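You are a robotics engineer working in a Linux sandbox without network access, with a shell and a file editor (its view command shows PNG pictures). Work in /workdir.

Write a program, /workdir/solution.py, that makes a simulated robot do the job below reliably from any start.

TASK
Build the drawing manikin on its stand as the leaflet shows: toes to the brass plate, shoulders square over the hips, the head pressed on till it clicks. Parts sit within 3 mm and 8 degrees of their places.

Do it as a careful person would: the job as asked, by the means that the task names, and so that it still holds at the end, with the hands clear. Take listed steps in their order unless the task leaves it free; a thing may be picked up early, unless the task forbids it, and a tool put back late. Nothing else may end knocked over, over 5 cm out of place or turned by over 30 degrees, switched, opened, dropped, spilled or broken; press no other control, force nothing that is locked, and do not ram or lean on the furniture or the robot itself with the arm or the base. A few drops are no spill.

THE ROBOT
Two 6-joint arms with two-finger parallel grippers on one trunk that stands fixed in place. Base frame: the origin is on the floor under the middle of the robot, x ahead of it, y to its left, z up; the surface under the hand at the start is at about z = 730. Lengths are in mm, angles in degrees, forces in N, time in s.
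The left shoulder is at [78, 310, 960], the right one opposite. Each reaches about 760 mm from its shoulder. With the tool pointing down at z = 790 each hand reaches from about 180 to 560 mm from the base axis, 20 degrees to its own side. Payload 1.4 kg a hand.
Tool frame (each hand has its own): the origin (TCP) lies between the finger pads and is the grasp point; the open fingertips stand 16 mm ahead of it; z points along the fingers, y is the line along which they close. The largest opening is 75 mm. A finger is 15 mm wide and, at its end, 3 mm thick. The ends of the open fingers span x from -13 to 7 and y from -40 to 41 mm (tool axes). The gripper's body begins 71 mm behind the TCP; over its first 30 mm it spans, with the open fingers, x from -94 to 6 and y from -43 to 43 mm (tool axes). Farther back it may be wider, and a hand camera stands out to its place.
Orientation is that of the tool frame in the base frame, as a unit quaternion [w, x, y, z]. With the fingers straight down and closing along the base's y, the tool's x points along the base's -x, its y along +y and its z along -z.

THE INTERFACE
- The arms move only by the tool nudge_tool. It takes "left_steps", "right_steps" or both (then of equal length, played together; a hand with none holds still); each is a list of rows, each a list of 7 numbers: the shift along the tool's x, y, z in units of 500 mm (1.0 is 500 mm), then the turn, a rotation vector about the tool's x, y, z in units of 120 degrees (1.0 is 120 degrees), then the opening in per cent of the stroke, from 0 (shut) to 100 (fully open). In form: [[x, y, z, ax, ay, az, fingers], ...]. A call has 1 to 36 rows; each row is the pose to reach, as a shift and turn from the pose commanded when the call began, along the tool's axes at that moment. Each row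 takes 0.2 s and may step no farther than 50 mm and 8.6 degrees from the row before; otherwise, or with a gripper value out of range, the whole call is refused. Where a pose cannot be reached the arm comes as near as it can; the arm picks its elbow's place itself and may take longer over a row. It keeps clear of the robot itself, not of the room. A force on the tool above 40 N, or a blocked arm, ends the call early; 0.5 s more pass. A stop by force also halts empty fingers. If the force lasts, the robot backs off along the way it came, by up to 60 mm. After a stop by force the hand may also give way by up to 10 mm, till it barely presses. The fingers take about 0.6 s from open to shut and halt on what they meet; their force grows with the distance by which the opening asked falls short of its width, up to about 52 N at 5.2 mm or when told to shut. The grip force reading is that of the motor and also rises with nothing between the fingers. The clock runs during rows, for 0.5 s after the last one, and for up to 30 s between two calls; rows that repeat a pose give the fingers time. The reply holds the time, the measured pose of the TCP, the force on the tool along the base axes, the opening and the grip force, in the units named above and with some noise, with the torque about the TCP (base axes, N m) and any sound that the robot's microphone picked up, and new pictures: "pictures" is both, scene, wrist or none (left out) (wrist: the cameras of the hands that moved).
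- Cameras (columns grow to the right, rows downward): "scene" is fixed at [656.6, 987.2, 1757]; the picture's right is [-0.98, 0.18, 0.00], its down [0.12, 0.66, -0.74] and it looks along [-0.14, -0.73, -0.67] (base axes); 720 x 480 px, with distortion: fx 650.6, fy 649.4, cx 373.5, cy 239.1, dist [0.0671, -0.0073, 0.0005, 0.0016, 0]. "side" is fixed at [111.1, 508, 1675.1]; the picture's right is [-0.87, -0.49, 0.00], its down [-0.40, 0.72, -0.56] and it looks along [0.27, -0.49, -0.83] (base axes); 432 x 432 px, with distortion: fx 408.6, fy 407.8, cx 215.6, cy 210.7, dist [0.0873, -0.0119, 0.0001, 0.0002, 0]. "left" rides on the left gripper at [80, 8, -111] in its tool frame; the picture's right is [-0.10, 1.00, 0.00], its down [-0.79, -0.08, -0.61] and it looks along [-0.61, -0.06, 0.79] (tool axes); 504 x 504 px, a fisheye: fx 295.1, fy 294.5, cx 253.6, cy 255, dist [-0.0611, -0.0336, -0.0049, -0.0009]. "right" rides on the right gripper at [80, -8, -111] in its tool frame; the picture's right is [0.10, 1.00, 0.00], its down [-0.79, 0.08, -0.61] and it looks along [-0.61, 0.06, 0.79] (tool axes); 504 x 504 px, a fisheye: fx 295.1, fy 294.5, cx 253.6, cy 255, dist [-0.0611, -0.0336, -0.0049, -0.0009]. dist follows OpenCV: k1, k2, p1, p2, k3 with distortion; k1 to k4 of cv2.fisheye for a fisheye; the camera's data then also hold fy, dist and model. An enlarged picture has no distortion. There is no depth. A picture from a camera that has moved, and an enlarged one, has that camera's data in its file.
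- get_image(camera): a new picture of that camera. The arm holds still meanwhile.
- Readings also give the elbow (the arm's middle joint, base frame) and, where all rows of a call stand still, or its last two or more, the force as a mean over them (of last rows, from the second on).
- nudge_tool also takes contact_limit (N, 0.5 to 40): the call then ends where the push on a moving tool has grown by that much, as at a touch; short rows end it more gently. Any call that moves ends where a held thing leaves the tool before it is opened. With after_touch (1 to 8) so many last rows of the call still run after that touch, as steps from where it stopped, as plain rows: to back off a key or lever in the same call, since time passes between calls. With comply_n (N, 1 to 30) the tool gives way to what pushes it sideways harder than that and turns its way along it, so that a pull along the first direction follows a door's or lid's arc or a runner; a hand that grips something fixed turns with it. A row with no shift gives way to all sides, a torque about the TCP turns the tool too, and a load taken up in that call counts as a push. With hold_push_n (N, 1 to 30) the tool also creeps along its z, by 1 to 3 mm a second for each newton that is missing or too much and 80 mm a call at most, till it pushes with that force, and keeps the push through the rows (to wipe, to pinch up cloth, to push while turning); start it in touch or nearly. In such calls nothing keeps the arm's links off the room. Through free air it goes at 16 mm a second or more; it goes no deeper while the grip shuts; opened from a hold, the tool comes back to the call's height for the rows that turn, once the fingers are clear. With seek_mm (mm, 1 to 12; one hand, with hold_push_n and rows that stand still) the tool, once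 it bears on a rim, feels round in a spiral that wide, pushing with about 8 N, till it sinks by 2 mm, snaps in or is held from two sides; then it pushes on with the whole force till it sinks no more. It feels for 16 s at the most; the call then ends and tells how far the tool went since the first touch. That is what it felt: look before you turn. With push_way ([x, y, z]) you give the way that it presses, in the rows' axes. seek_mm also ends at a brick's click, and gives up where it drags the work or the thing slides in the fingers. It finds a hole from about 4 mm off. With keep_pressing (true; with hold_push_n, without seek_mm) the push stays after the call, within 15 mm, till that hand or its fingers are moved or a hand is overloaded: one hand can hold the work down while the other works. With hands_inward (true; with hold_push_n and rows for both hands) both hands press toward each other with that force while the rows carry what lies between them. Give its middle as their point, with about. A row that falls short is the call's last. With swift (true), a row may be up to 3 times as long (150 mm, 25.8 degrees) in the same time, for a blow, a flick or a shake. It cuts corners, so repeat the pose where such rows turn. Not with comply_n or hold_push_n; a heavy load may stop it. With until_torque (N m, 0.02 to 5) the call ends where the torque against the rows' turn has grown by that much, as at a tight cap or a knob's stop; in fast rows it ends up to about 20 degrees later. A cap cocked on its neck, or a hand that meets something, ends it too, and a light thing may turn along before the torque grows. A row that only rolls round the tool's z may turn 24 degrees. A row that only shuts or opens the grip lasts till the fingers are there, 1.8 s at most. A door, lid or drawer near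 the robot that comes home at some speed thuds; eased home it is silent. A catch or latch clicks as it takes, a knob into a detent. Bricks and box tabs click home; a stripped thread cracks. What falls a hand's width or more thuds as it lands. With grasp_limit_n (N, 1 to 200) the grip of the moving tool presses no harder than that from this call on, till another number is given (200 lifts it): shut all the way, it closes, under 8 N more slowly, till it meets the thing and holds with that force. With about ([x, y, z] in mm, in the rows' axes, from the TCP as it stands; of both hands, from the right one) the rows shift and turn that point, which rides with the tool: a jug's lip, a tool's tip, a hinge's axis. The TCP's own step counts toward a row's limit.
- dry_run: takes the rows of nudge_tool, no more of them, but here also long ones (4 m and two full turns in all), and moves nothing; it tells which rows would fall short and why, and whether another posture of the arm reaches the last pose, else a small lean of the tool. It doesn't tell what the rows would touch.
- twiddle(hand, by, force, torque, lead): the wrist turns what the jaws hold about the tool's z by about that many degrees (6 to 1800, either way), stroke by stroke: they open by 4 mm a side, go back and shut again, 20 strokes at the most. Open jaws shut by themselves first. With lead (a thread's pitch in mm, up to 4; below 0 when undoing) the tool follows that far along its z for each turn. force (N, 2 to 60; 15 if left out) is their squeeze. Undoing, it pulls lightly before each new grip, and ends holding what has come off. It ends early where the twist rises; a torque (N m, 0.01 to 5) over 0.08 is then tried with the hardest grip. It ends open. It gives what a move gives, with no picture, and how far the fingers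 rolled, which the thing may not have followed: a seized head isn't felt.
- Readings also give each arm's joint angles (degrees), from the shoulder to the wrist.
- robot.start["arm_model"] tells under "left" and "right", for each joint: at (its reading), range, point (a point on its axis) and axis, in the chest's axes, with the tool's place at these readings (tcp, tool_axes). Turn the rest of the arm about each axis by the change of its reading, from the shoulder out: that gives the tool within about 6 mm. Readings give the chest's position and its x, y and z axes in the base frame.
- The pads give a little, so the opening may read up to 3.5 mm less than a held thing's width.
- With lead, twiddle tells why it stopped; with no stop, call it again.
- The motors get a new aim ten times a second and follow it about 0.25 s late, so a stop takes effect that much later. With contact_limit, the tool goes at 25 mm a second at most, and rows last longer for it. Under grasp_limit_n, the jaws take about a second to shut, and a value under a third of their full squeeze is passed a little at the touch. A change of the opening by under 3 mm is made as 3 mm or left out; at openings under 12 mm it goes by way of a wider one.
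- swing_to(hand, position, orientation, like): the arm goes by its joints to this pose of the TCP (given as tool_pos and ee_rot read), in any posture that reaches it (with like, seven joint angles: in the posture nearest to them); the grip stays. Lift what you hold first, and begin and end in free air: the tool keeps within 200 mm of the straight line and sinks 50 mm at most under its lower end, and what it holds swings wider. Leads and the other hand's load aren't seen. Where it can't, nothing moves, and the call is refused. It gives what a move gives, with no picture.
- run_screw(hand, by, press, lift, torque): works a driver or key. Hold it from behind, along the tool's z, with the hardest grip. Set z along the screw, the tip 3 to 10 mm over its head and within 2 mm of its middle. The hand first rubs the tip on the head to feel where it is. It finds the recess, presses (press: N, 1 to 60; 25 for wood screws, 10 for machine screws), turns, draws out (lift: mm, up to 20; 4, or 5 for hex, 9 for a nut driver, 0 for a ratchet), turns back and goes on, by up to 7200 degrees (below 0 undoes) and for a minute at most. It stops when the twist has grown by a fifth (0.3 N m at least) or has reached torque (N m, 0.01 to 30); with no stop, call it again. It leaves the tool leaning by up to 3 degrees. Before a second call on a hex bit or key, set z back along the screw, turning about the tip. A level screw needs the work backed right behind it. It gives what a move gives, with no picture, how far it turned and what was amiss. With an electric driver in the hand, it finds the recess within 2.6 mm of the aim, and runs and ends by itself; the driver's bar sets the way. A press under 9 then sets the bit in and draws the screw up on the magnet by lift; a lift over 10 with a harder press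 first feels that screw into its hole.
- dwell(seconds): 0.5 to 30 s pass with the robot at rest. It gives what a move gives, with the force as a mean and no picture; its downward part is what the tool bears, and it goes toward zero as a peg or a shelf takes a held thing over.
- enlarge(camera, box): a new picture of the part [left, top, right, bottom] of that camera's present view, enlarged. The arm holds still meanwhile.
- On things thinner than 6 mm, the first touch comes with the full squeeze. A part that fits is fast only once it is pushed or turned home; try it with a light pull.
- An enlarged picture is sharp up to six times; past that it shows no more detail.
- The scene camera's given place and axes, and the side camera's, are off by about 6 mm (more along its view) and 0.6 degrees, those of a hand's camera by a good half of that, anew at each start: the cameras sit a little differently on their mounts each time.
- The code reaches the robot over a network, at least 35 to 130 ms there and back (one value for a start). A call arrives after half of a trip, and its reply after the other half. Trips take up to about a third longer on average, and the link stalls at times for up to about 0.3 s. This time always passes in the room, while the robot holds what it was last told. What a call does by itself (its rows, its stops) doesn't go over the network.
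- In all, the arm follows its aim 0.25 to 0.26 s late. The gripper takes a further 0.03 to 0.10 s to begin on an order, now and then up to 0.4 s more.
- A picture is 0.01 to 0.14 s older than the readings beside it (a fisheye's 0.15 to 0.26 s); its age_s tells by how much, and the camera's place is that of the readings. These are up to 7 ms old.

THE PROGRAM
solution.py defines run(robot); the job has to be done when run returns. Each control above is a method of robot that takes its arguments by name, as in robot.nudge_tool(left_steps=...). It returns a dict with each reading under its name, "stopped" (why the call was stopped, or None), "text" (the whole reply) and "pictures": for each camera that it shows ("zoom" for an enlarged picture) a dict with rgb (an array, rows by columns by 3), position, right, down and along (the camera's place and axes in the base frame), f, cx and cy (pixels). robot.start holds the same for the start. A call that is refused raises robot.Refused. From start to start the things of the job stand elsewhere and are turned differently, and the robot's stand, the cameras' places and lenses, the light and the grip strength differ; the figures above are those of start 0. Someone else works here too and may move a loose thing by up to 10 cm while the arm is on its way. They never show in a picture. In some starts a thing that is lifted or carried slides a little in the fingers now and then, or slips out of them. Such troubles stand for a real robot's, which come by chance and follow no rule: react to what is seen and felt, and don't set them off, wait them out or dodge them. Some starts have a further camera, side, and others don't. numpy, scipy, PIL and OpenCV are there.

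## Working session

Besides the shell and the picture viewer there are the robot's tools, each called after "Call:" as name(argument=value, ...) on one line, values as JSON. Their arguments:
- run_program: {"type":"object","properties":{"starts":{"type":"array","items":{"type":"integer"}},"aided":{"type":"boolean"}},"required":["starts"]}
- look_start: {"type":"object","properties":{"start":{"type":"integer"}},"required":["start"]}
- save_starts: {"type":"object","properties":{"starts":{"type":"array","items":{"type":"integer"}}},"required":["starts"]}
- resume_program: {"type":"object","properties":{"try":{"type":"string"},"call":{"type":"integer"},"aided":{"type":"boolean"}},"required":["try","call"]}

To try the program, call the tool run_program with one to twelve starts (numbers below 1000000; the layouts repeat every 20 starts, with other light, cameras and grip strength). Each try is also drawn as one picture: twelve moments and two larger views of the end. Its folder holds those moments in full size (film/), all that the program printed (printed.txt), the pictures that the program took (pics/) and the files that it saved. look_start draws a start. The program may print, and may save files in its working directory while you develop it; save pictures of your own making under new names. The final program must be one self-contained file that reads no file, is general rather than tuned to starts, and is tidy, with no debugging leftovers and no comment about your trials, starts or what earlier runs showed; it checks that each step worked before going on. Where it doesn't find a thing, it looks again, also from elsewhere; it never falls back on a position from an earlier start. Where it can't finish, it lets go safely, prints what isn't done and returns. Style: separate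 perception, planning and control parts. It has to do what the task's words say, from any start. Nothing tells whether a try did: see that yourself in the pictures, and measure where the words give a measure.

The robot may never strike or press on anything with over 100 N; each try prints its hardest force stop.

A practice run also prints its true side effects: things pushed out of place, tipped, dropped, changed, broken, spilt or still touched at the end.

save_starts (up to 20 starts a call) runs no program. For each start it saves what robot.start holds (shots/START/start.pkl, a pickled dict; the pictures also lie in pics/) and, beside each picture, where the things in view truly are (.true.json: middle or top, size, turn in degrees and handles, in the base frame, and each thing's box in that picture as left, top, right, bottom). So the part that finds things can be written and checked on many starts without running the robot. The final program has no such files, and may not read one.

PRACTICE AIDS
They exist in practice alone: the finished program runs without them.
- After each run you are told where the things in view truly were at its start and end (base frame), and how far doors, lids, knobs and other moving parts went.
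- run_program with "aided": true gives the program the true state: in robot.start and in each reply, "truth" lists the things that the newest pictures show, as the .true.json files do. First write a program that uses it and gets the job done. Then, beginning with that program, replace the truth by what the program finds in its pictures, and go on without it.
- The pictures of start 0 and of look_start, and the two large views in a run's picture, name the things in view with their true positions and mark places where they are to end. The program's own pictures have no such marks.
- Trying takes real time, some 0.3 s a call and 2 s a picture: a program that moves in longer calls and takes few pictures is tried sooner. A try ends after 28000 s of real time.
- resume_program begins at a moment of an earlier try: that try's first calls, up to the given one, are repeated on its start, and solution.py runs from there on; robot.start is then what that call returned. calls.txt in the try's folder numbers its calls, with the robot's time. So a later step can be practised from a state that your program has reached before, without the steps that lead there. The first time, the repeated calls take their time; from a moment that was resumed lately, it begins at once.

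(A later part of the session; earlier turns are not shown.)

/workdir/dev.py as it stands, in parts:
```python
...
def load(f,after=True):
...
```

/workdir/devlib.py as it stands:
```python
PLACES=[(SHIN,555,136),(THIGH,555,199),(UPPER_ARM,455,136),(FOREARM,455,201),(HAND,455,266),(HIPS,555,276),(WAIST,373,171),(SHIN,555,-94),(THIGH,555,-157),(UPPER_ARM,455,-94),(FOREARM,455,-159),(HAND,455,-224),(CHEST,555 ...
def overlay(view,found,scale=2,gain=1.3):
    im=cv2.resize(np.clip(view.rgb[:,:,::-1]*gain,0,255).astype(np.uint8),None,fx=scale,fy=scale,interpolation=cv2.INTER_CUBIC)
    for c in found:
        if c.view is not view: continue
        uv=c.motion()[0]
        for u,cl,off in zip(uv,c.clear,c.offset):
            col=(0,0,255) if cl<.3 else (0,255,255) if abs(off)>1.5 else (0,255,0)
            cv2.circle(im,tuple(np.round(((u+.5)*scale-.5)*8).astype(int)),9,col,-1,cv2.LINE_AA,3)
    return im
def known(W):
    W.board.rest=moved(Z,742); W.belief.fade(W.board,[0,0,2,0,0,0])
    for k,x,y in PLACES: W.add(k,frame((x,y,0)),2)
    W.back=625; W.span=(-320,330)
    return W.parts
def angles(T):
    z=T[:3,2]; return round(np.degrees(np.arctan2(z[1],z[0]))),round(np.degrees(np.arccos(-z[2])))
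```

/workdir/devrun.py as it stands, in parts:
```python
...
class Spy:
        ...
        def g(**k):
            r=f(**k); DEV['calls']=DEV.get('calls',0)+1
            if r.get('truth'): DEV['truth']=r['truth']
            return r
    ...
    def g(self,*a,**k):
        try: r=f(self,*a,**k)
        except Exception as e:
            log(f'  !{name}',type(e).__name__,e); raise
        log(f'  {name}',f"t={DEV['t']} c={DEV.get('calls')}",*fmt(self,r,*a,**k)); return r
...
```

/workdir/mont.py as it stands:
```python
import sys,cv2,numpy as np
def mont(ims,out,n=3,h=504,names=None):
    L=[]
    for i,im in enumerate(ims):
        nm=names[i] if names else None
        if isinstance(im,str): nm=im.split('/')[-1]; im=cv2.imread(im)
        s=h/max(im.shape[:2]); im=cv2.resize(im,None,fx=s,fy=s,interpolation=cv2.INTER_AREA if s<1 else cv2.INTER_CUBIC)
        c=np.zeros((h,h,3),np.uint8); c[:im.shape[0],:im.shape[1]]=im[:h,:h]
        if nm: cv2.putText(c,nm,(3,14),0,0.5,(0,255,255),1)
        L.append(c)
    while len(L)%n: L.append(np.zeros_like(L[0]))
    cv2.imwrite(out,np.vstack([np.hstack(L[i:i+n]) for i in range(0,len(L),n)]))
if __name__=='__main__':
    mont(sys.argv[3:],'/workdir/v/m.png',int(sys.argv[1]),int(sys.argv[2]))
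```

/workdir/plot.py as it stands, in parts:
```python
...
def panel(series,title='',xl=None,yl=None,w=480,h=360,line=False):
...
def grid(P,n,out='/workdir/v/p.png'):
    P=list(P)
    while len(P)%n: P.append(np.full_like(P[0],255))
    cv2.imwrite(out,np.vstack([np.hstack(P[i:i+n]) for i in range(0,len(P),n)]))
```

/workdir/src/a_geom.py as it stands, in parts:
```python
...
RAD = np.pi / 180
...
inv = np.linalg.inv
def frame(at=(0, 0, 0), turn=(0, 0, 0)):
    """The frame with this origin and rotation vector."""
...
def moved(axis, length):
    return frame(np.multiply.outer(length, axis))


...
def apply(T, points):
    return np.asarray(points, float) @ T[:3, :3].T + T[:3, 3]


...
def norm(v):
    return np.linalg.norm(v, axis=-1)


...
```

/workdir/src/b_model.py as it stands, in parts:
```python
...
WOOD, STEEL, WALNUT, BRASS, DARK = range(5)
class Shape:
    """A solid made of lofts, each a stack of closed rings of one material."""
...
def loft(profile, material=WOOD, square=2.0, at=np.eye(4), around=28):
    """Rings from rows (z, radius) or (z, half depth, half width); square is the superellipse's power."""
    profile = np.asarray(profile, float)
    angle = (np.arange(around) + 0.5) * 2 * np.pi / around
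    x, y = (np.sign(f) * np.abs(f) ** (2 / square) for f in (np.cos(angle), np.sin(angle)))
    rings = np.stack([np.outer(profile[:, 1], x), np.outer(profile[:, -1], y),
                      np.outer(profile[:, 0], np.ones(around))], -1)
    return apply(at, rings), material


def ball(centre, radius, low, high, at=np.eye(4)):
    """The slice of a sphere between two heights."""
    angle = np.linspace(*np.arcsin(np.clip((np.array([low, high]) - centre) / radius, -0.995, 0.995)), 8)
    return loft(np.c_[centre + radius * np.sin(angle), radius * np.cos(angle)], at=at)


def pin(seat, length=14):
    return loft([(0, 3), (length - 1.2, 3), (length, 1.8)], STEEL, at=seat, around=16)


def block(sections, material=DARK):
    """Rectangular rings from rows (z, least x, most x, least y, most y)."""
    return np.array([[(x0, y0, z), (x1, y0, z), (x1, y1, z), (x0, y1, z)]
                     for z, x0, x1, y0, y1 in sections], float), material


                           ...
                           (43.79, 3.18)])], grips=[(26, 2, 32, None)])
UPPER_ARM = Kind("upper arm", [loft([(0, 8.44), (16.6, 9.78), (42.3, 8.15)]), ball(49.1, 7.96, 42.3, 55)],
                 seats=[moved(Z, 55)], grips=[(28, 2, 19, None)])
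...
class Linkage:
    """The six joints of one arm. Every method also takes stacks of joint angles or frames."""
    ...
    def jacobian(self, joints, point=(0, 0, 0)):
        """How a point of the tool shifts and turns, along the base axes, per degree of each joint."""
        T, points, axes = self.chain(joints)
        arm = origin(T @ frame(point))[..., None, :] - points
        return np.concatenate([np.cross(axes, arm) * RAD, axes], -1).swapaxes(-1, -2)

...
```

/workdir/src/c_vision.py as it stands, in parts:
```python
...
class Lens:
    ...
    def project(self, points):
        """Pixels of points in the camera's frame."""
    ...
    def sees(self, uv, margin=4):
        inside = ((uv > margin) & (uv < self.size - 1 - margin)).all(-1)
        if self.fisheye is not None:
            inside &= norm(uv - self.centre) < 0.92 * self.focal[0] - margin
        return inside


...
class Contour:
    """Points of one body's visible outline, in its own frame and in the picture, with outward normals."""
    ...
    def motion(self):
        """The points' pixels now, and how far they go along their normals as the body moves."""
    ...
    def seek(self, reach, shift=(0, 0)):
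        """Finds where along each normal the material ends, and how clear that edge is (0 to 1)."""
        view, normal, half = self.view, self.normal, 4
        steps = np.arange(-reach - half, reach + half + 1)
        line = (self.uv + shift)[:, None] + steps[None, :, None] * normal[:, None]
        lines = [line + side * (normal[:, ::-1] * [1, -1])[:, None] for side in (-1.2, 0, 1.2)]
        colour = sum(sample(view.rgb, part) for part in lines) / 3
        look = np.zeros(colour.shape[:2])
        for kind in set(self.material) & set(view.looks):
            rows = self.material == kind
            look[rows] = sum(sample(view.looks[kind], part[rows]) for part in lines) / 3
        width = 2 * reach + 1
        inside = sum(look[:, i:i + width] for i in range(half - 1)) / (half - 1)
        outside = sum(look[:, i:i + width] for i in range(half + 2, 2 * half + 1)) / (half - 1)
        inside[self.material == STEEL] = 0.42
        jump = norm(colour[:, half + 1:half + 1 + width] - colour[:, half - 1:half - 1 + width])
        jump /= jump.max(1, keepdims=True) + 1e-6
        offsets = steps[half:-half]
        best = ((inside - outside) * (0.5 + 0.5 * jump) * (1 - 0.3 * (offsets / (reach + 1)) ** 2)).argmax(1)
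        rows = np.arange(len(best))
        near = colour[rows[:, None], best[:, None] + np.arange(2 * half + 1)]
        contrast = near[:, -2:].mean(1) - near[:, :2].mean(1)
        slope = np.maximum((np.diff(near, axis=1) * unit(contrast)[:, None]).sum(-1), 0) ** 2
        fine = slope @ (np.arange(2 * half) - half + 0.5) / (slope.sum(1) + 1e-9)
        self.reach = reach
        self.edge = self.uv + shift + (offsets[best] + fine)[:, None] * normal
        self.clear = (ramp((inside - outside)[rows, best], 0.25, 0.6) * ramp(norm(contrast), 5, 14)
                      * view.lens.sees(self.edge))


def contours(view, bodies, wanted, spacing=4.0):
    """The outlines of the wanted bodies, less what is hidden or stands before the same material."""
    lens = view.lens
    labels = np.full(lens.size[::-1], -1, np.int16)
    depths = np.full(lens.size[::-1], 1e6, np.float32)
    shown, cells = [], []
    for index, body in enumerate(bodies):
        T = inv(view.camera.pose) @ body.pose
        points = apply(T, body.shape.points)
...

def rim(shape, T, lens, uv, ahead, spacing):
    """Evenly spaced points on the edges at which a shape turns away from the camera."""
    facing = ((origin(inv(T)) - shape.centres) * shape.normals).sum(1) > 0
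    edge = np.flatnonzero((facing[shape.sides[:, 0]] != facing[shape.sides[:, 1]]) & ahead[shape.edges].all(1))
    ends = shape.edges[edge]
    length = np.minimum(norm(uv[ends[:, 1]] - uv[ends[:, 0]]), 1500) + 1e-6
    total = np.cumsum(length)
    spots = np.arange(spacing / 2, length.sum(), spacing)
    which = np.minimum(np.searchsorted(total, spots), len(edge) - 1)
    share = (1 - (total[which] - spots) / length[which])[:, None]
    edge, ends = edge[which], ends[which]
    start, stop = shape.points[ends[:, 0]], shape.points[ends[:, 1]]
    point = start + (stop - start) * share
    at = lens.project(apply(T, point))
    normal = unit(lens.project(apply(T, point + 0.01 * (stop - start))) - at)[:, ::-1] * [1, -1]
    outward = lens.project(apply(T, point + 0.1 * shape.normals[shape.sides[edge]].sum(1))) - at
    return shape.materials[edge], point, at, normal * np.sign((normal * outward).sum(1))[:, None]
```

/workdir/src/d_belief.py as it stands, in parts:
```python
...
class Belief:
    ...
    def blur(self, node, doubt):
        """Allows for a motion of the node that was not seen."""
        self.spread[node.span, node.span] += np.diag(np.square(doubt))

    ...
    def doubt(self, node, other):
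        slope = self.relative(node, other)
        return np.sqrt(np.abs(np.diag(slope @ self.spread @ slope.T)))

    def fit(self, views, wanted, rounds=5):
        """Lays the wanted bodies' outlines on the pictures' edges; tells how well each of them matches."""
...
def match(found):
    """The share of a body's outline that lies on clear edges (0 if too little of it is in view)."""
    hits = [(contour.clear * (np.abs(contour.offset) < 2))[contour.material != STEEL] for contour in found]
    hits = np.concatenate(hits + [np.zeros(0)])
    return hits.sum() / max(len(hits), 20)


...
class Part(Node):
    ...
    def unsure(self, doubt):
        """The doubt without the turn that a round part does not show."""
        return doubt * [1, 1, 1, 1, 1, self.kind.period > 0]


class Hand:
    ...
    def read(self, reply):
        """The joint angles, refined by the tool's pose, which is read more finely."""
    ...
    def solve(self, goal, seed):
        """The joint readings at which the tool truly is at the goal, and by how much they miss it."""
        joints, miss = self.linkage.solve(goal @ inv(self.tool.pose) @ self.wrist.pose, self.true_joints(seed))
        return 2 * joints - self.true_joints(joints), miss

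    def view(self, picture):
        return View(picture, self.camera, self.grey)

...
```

View /workdir/v/p.png

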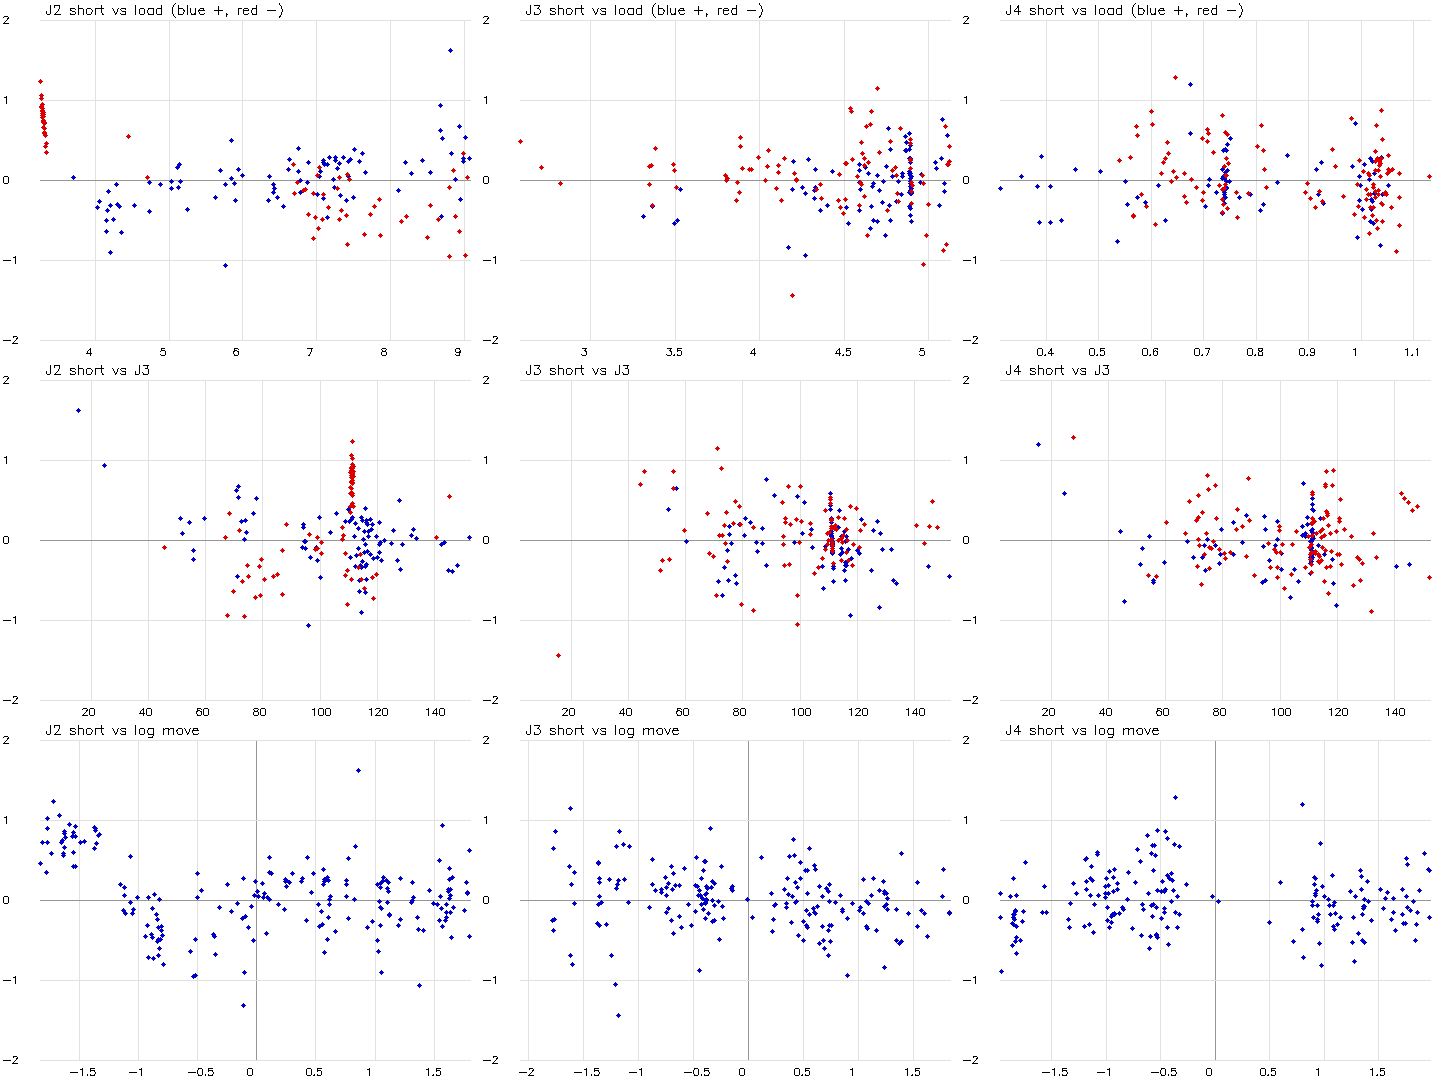

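```bash
cd /workdir && cat > t5.py <<'E'
exec(open('dev.py').read())
st=pickle.load(open('shots/1/start.pkl','rb')); K={s:Linkage(st,s) for s in('left','right')}
D=[];C=[]
for r in sorted(glob.glob('runs/014*')):
    L=pickle.load(open(r+'/W.pkl','rb')); last={}
    for t,s,q,u,F,Tq,w in L:
        J=K[s].jacobian(q); tau=np.array(F)@J[:3]/RAD/1000+np.array(Tq)@J[3:]
        if s in last and np.abs(q-last[s][0]).max()<.5 and q[2]>40:
            D.append(np.r_[u-last[s][1],tau-last[s][2]])
            if 5<t-last[s][3]<7.5: C.append(np.r_[u,(q-last[s][0])/(t-last[s][3]),K[s].load(q),tau])
        last[s]=(q,u,tau,t)
D=np.array(D); C=np.array(C)
for j in range(6):
    p=np.polyfit(D[:,j],D[:,6+j],1); print(j,'kp',p,(D[:,6+j]-np.polyval(p,D[:,j])).std(), 'creep',np.polyfit(C[:,j],C[:,6+j]*100,1),'tau-creep',np.polyfit(C[:,18+j],C[:,6+j]*100,1),np.corrcoef(C[:,j],C[:,6+j])[0,1],np.corrcoef(C[:,18+j],C[:,6+j])[0,1])
from plot import *
grid([panel([(C[:,j],C[:,6+j]*100)],f'J{j+1} 100*deg/s vs pull',yl=(-3,3)) for j in range(6)],3)
E
python3 t5.py
```

```text
0 kp [-0.81  0.01] 0.5043990517136416 creep [ 2.01 -0.01] tau-creep [-0.32  0.02] 0.3207572795963719 -0.14123927185702728
1 kp [-0.25 -0.  ] 0.5303404382937574 creep [0.82 0.01] tau-creep [-0.44  0.4 ] 0.7603418068402558 -0.24771566887286295
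2 kp [-1.65  0.  ] 0.6462417998903158 creep [1.48 0.2 ] tau-creep [-1.14  0.25] 0.42546977255625856 -0.6735543078964719
3 kp [-1.61 -0.  ] 0.4287905845913305 creep [ 0.44 -0.  ] tau-creep [-0.1  -0.05] 0.1358463115531699 -0.06663230059507046
4 kp [-0.24 -0.  ] 0.1723533998104293 creep [-13.54   0.  ] tau-creep [ 0.04 -0.03] -0.9011403615634602 0.010241969196351515
5 kp [-0.27  0.  ] 0.0951188033788767 creep [-7.49 -0.07] tau-creep [-0.21 -0.01] -0.6523886177279191 -0.03788764608719857
```

View /workdir/v/p.png

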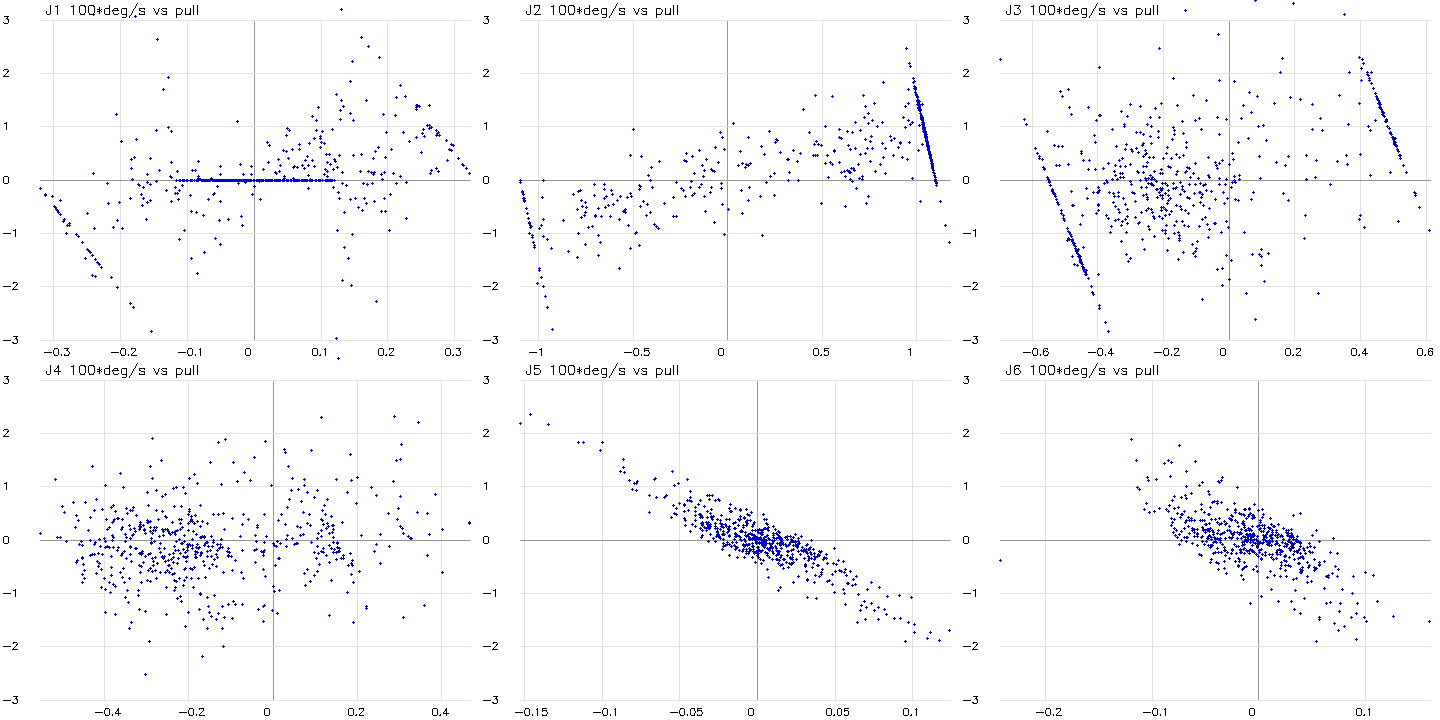

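```bash
cd /workdir && python3 - <<'E'
p='src/c_vision.py'; s=open(p).read()
a=s.index('def contours('); b=s.index('def rim(')
s=s[:a]+'''def hull(uv):
    return cv2.convexHull(np.round(uv * 8).astype(np.int32))


def paint(view, bodies):
    """What each pixel should show (8 times the body's index plus the material, or -1), and about how far off.

    Pins and the stand count as farther than they are, and the grippers as nearer, to be hidden or hide in doubt.
    """
    lens = view.lens
    labels = np.full(lens.size[::-1], -1, np.int16)
    depths = np.full(lens.size[::-1], 1e6, np.float32)
    cells = []
    for index, body in enumerate(bodies):
        points = apply(inv(view.camera.pose) @ body.pose, body.shape.points)
        uv = np.clip(lens.project(points), -2e4, 2e4)
        ahead = points[:, 2] > 0.2 * norm(points)
        if not ahead.any() or (uv[ahead].max(0) < 0).any() or (uv[ahead].min(0) > lens.size).any():
            continue
        for start, stop, material in body.shape.cells:
            if ahead[start:stop].all():
                depth = norm(points[start:stop].mean(0)) + {WALNUT: 90, STEEL: 30, DARK: -22}.get(material, 0)
                cells.append((depth, index * 8 + material, hull(uv[start:stop])))
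    for depth, label, corners in sorted(cells, key=lambda cell: -cell[0]):
        cv2.fillConvexPoly(labels, corners, label, shift=3)
        cv2.fillConvexPoly(depths, corners, float(depth), shift=3)
    return labels, depths


def contours(view, bodies, wanted, spacing=4.0):
    """The outlines of the wanted bodies, less what is hidden or stands before the same material."""
    lens = view.lens
    labels, depths = paint(view, bodies)
    fringe = cv2.dilate(np.uint8(labels % 8 == DARK), np.ones((int(lens.focal[0] / 30) | 1,) * 2, np.uint8))
    found = []
    for index in np.flatnonzero(np.bincount(labels[labels >= 0] // 8)):
        body = bodies[index]
        if body not in wanted:
            continue
        material, point, at, normal = rim(body.shape, inv(view.camera.pose) @ body.pose, lens, spacing)
        inner, outer, farther = (tuple(np.clip(np.round(at + step * normal), 0, lens.size - 1).astype(int).T[::-1])
                                 for step in (-1.5, 2.5, 5))
        keep = lens.sees(at, 6) & (labels[inner] == index * 8 + material) & ((material != STEEL) | (fringe[inner] == 0))
        for beyond in (outer, farther):
            keep &= (depths[beyond] > depths[inner]) & ((labels[beyond] < 0) | (labels[beyond] % 8 != material))
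        keep &= (labels[outer] // 8 != index) | (material == BRASS) | (material == STEEL)
        if keep.sum() >= 6:
            found.append(Contour(view, body, material[keep], point[keep], at[keep], normal[keep]))
    return found


'''+s[b:]
s=s.replace('''def rim(shape, T, lens, uv, ahead, spacing):
    """Evenly spaced points on the edges at which a shape turns away from the camera."""
''','''def rim(shape, T, lens, spacing):
    """Evenly spaced points on the edges at which a shape turns away from the camera."""
    points = apply(T, shape.points)
    uv, ahead = np.clip(lens.project(points), -2e4, 2e4), points[:, 2] > 0.2 * norm(points)
''')
s=s.replace('''        self.reach = reach
''','''        self.reach = reach
        self.merged = np.minimum(inside, outside)[:, reach] > 0.5
''')
open(p,'w').write(s)
p='src/d_belief.py'; s=open(p).read()
s=s.replace('''    hits = [(contour.clear * (np.abs(contour.offset) < 2))[contour.material != STEEL] for contour in found]
''','''    hits = [(contour.clear * (np.abs(contour.offset) < 2))[(contour.material != STEEL) & ~contour.merged]
            for contour in found]
''')
s=s.replace("that lies on clear edges (0 if too little of it is in view)","that lies on clear edges; little if little of it is in view")
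open(p,'w').write(s)
p='src/b_model.py'; s=open(p).read()
s=s.replace('''    x, y = (np.sign(f) * np.abs(f) ** (2 / square) for f in (np.cos(angle), np.sin(angle)))
    rings = np.stack([np.outer(profile[:, 1], x), np.outer(profile[:, -1], y),
                      np.outer(profile[:, 0], np.ones(around))], -1)
''','''    x, y = (np.sign(f) * np.abs(f) ** (2 / np.reshape(square, (-1, 1))) for f in (np.cos(angle), np.sin(angle)))
    rings = np.stack([profile[:, 1:2] * x, profile[:, -1:] * y, profile[:, :1] * np.ones(around)], -1)
''')
open(p,'w').write(s)
E
cat > sba.py <<'E'
# shape refinement: python3 sba.py kind[,kind] runs...
exec(open('dev.py').read())
def R(p,n): return np.reshape(p,(-1,n))
def sh(p): return [frame((0,s*p[0],p[1]),(-s*30,0,0)) for s in(1,-1)]
M={
'hips':(lambda p:[loft([(0,p[0],p[1]),(p[2],p[3],p[4]),(p[5],p[6],p[7]),(p[8],p[9],p[10]),(36,p[11],p[12])],square=[p[13],p[13],p[14],p[14],p[14]],around=40),pin(moved(Z,36),34)],
   [16.5,28.5,5.85,18.3,31.3,16,18.7,31,31,15.8,27.3,13.5,23.5,2.5,2.4]),
'waist':(lambda p:[loft([(0,p[0]),(p[1],p[2]),(9,p[3]),(18-p[1],p[2]),(18,p[0])])],[13.2,4.7,15.4,16]),
'thigh':(lambda p:[loft([(0,p[0]),(p[1],p[2]),(p[3],p[4]),(62,p[5])]),ball(p[6],p[7],62,78),pin(moved(Z,78))],[9.22,26.8,12.05,51.9,13.5,11.54,69.26,11.64]),
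'shin':(lambda p:[loft([(0,p[0]),(p[1],p[2]),(p[3],p[4]),(p[5],p[6]),(p[7],p[8]),(70,p[9])]),ball(p[10],p[11],70,86),
   loft([(6.2,3,6),(7,p[12]-.75,p[13]-.75),(8.7,p[12],p[13]),(p[14]-2.5,p[12],p[13]),(p[14]-.8,p[12]-.75,p[13]-.75),(p[14],p[12]-2.5,p[13]-2.5)],square=5,at=frame((0,0,p[12]),(0,-90,0))),pin(moved(Z,86))],
   [8.92,15.6,8.95,22.3,7.08,40.5,8.86,57.9,11.05,9.67,78.13,9.98,5.5,8.5,32]),
'chest':(lambda p:[loft([(0,p[0],p[1]),(p[2],p[3],p[4]),(p[5],p[6],p[7]),(p[8],p[9],p[10]),(p[11],p[12],p[13])],square=p[14],around=40),loft([(p[11],p[15]),(72,p[15])]),
   *(ball(0,p[18],-p[18],p[19],at=s) for s in sh(p[16:18])),*(pin(s@moved(Z,p[19])) for s in sh(p[16:18])),pin(moved(Z,72))],
   [14.22,22.8,23.76,18.99,29.42,44.78,20.16,31.68,58.7,18.17,28.08,64.24,8.14,15.9,2.6,7.16,39,52.3,10.89,7.67]),
'head':(lambda p:[loft([(0,p[0]),*R(p[1:11],2),(44,p[11])])],[7.07,3.3,9.83,15.78,14.41,29.27,16.09,37.87,12.74,41.24,8.61,3.18]),
'upper arm':(lambda p:[loft([(0,p[0]),(p[1],p[2]),(42.3,p[3])]),ball(p[4],p[5],42.3,55),pin(moved(Z,55))],[8.44,16.6,9.78,8.15,49.1,7.96]),
'forearm':(lambda p:[loft([(0,p[0]),(p[1],p[2]),(42,p[3])]),pin(moved(Z,42))],[7.66,14,8.28,5.94]),
'hand':(lambda p:[loft([(0,p[0]),(p[1],p[2]),(p[3],p[4])]),loft([(13.85,p[5],p[6]),*R(p[7:13],3),(44,p[13],p[14])])],[6.09,4.8,7,15.85,6.7,2.75,6.31,22.2,5.12,10.42,34.16,5,10.1,3.17,5.61]),
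'stand':(lambda p:[loft([(6,p[0]),(p[1],p[0]),(22,p[2])],WALNUT,around=64),block([(z,p[3],p[4],-p[5],p[5]) for z in(22,22.6)],BRASS),pin(frame((0,18,22))),pin(frame((0,-18,22)))],[60,17.7,54.7,-49,-37,20]),
}
names=sys.argv[1].replace('_',' ').split(','); files=[f for r in sys.argv[2:] for f in sorted(glob.glob(r+'/d/*.pkl'))]
def pts(n,p): return np.concatenate([r.reshape(-1,3) for r,_ in M[n][0](p)])
Pm={n:np.array(M[n][1],float) for n in names}
if os.path.exists('sba.json'): Pm.update({k:np.array(v) for k,v in json.load(open('sba.json')).items() if k in names})
use=[]
for f in files:
    W,V,_=load(f)
    bodies=[n for n in W.belief.nodes if n.shape is not None]
    if V[0].lens.fisheye is None:
        c=[c for v in V for c in contours(v,bodies,[p for p in W.parts if p.kind.name in names]) if len(c.uv)>80]
        if c: use.append(f)
rng=np.random.default_rng(0); use=list(rng.permutation(use)[:int(os.environ.get('N',60))]); print(len(use),'dumps')
for it in range(4):
    S={n:Shape(*M[n][0](Pm[n])) for n in names}
    D={n:np.stack([(pts(n,Pm[n]+d*.01)-pts(n,Pm[n]))/.01 for d in np.eye(len(Pm[n]))],-1) for n in names}
    H={n:0 for n in names}; G={n:0 for n in names}; E={n:[] for n in names}
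    for f in use:
        W,V,_=load(f); B=W.belief; T=[p for p in W.parts if p.kind.name in names]
        for p in T:
            p.shape=S[p.kind.name]; B.blur(p,p.unsure(np.array([.5,.5,.5,1,1,1]) if p.parent is not W.board else np.array([.5,.5,.1,.1,.1,1])))
        m=B.fit(V,W.parts,3)
        for p in T:
            n=p.kind.name; C=[c for c in B.found if c.body is p and len(c.uv)>40]
            if not C or m[p]<.5: continue
            rows=[];off=[];w=[]
            for i,c in enumerate(C):
                r=c.motion()[1]; a,b=(S[n].points[S[n].edges[:,k]] for k in(0,1))
                t=np.clip(((c.point[:,None]-a)*(b-a)).sum(-1)/np.maximum(((b-a)**2).sum(-1),1e-9),0,1)
                e=norm(a+t[...,None]*(b-a)-c.point[:,None]).argmin(1); t=t[np.arange(len(e)),e][:,None,None]
                dp=D[n][S[n].edges[e,0]]*(1-t)+D[n][S[n].edges[e,1]]*t
                k=np.median(norm(r[:,:3])); nu=np.zeros((len(e),4*len(C))); nu[:,4*i:4*i+4]=np.c_[c.normal*k*.1,(c.material!=STEEL)*.25,(c.material==STEEL)*.6]
                rows.append(np.c_[np.einsum('ni,nij->nj',r[:,:3],dp),r*([1,1,1,2,2,2] if p.parent is not W.board else [1,1,.3,.2,.2,2]),nu]); off.append(c.offset)
                s=np.hypot(.35,.1*k); w.append(c.clear/(1+(c.offset/(2.5*s))**2)/s**2*min(1,2/k)); E[n]+=list(np.abs(c.offset/k)[c.clear>.5])
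            A=np.vstack(rows); o=np.concatenate(off); w=np.concatenate(w); k=len(Pm[n])
            h=A.T@(A*w[:,None]); g=A.T@(w*o); L=h[:k,k:]@inv(h[k:,k:]+np.eye(len(g)-k))
            H[n]=H[n]+h[:k,:k]-L@h[k:,:k]; G[n]=G[n]+g[:k]-L@g[k:]
    for n in names:
        if not len(E[n]): continue
        Pm[n]=Pm[n]+1.2*np.linalg.solve(H[n]+np.eye(len(Pm[n]))*3,G[n]); print(n,len(E[n]),'med %.3f p90 %.3f'%(np.median(E[n]),np.quantile(E[n],.9)),Pm[n].round(2).tolist() if it==3 else '')
old=json.load(open('sba.json')) if os.path.exists('sba.json') else {}
json.dump({**old,**{k:v.tolist() for k,v in Pm.items()}},open('sba.json','w'))
E
export OMP_NUM_THREADS=1; time (python3 sba.py hips,waist runs/014* > s1.txt & python3 sba.py shin,thigh,stand runs/014*  > s2.txt; wait); cat s1.txt s2.txt
```

```text
43 dumps
hips 5359 med 0.178 p90 0.736 
waist 1588 med 0.056 p90 0.150 
hips 5332 med 0.097 p90 0.382 
waist 1582 med 0.051 p90 0.142 
hips 5452 med 0.092 p90 0.340 
waist 1580 med 0.051 p90 0.140 
hips 5472 med 0.092 p90 0.321 [16.74, 27.93, 3.03, 18.95, 31.34, 14.11, 19.01, 31.23, 29.92, 16.52, 27.16, 14.11, 23.06, 2.57, 2.66]
waist 1582 med 0.050 p90 0.136 [13.13, 4.4, 15.2, 15.92]
60 dumps
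shin 10824 med 0.096 p90 0.443 
thigh 8707 med 0.100 p90 0.306 
stand 11581 med 0.130 p90 0.643 
shin 10774 med 0.090 p90 0.432 
thigh 8760 med 0.077 p90 0.301 
stand 11579 med 0.116 p90 0.617 
shin 10779 med 0.089 p90 0.427 
thigh 8776 med 0.074 p90 0.301 
stand 11596 med 0.116 p90 0.612 
shin 10792 med 0.088 p90 0.426 [8.98, 15.77, 8.89, 21.97, 7.13, 34.77, 8.23, 57.77, 11.05, 9.64, 77.98, 10.01, 5.45, 8.51, 31.82]
thigh 8740 med 0.073 p90 0.304 [9.4, 29.99, 12.28, 51.58, 13.41, 11.31, 68.83, 11.63]
stand 11596 med 0.116 p90 0.610 [60.08, 17.48, 55.07, -48.92, -37.06, 19.7]
real	1m5.377s
user	1m40.703s
sys	0m1.409s
```

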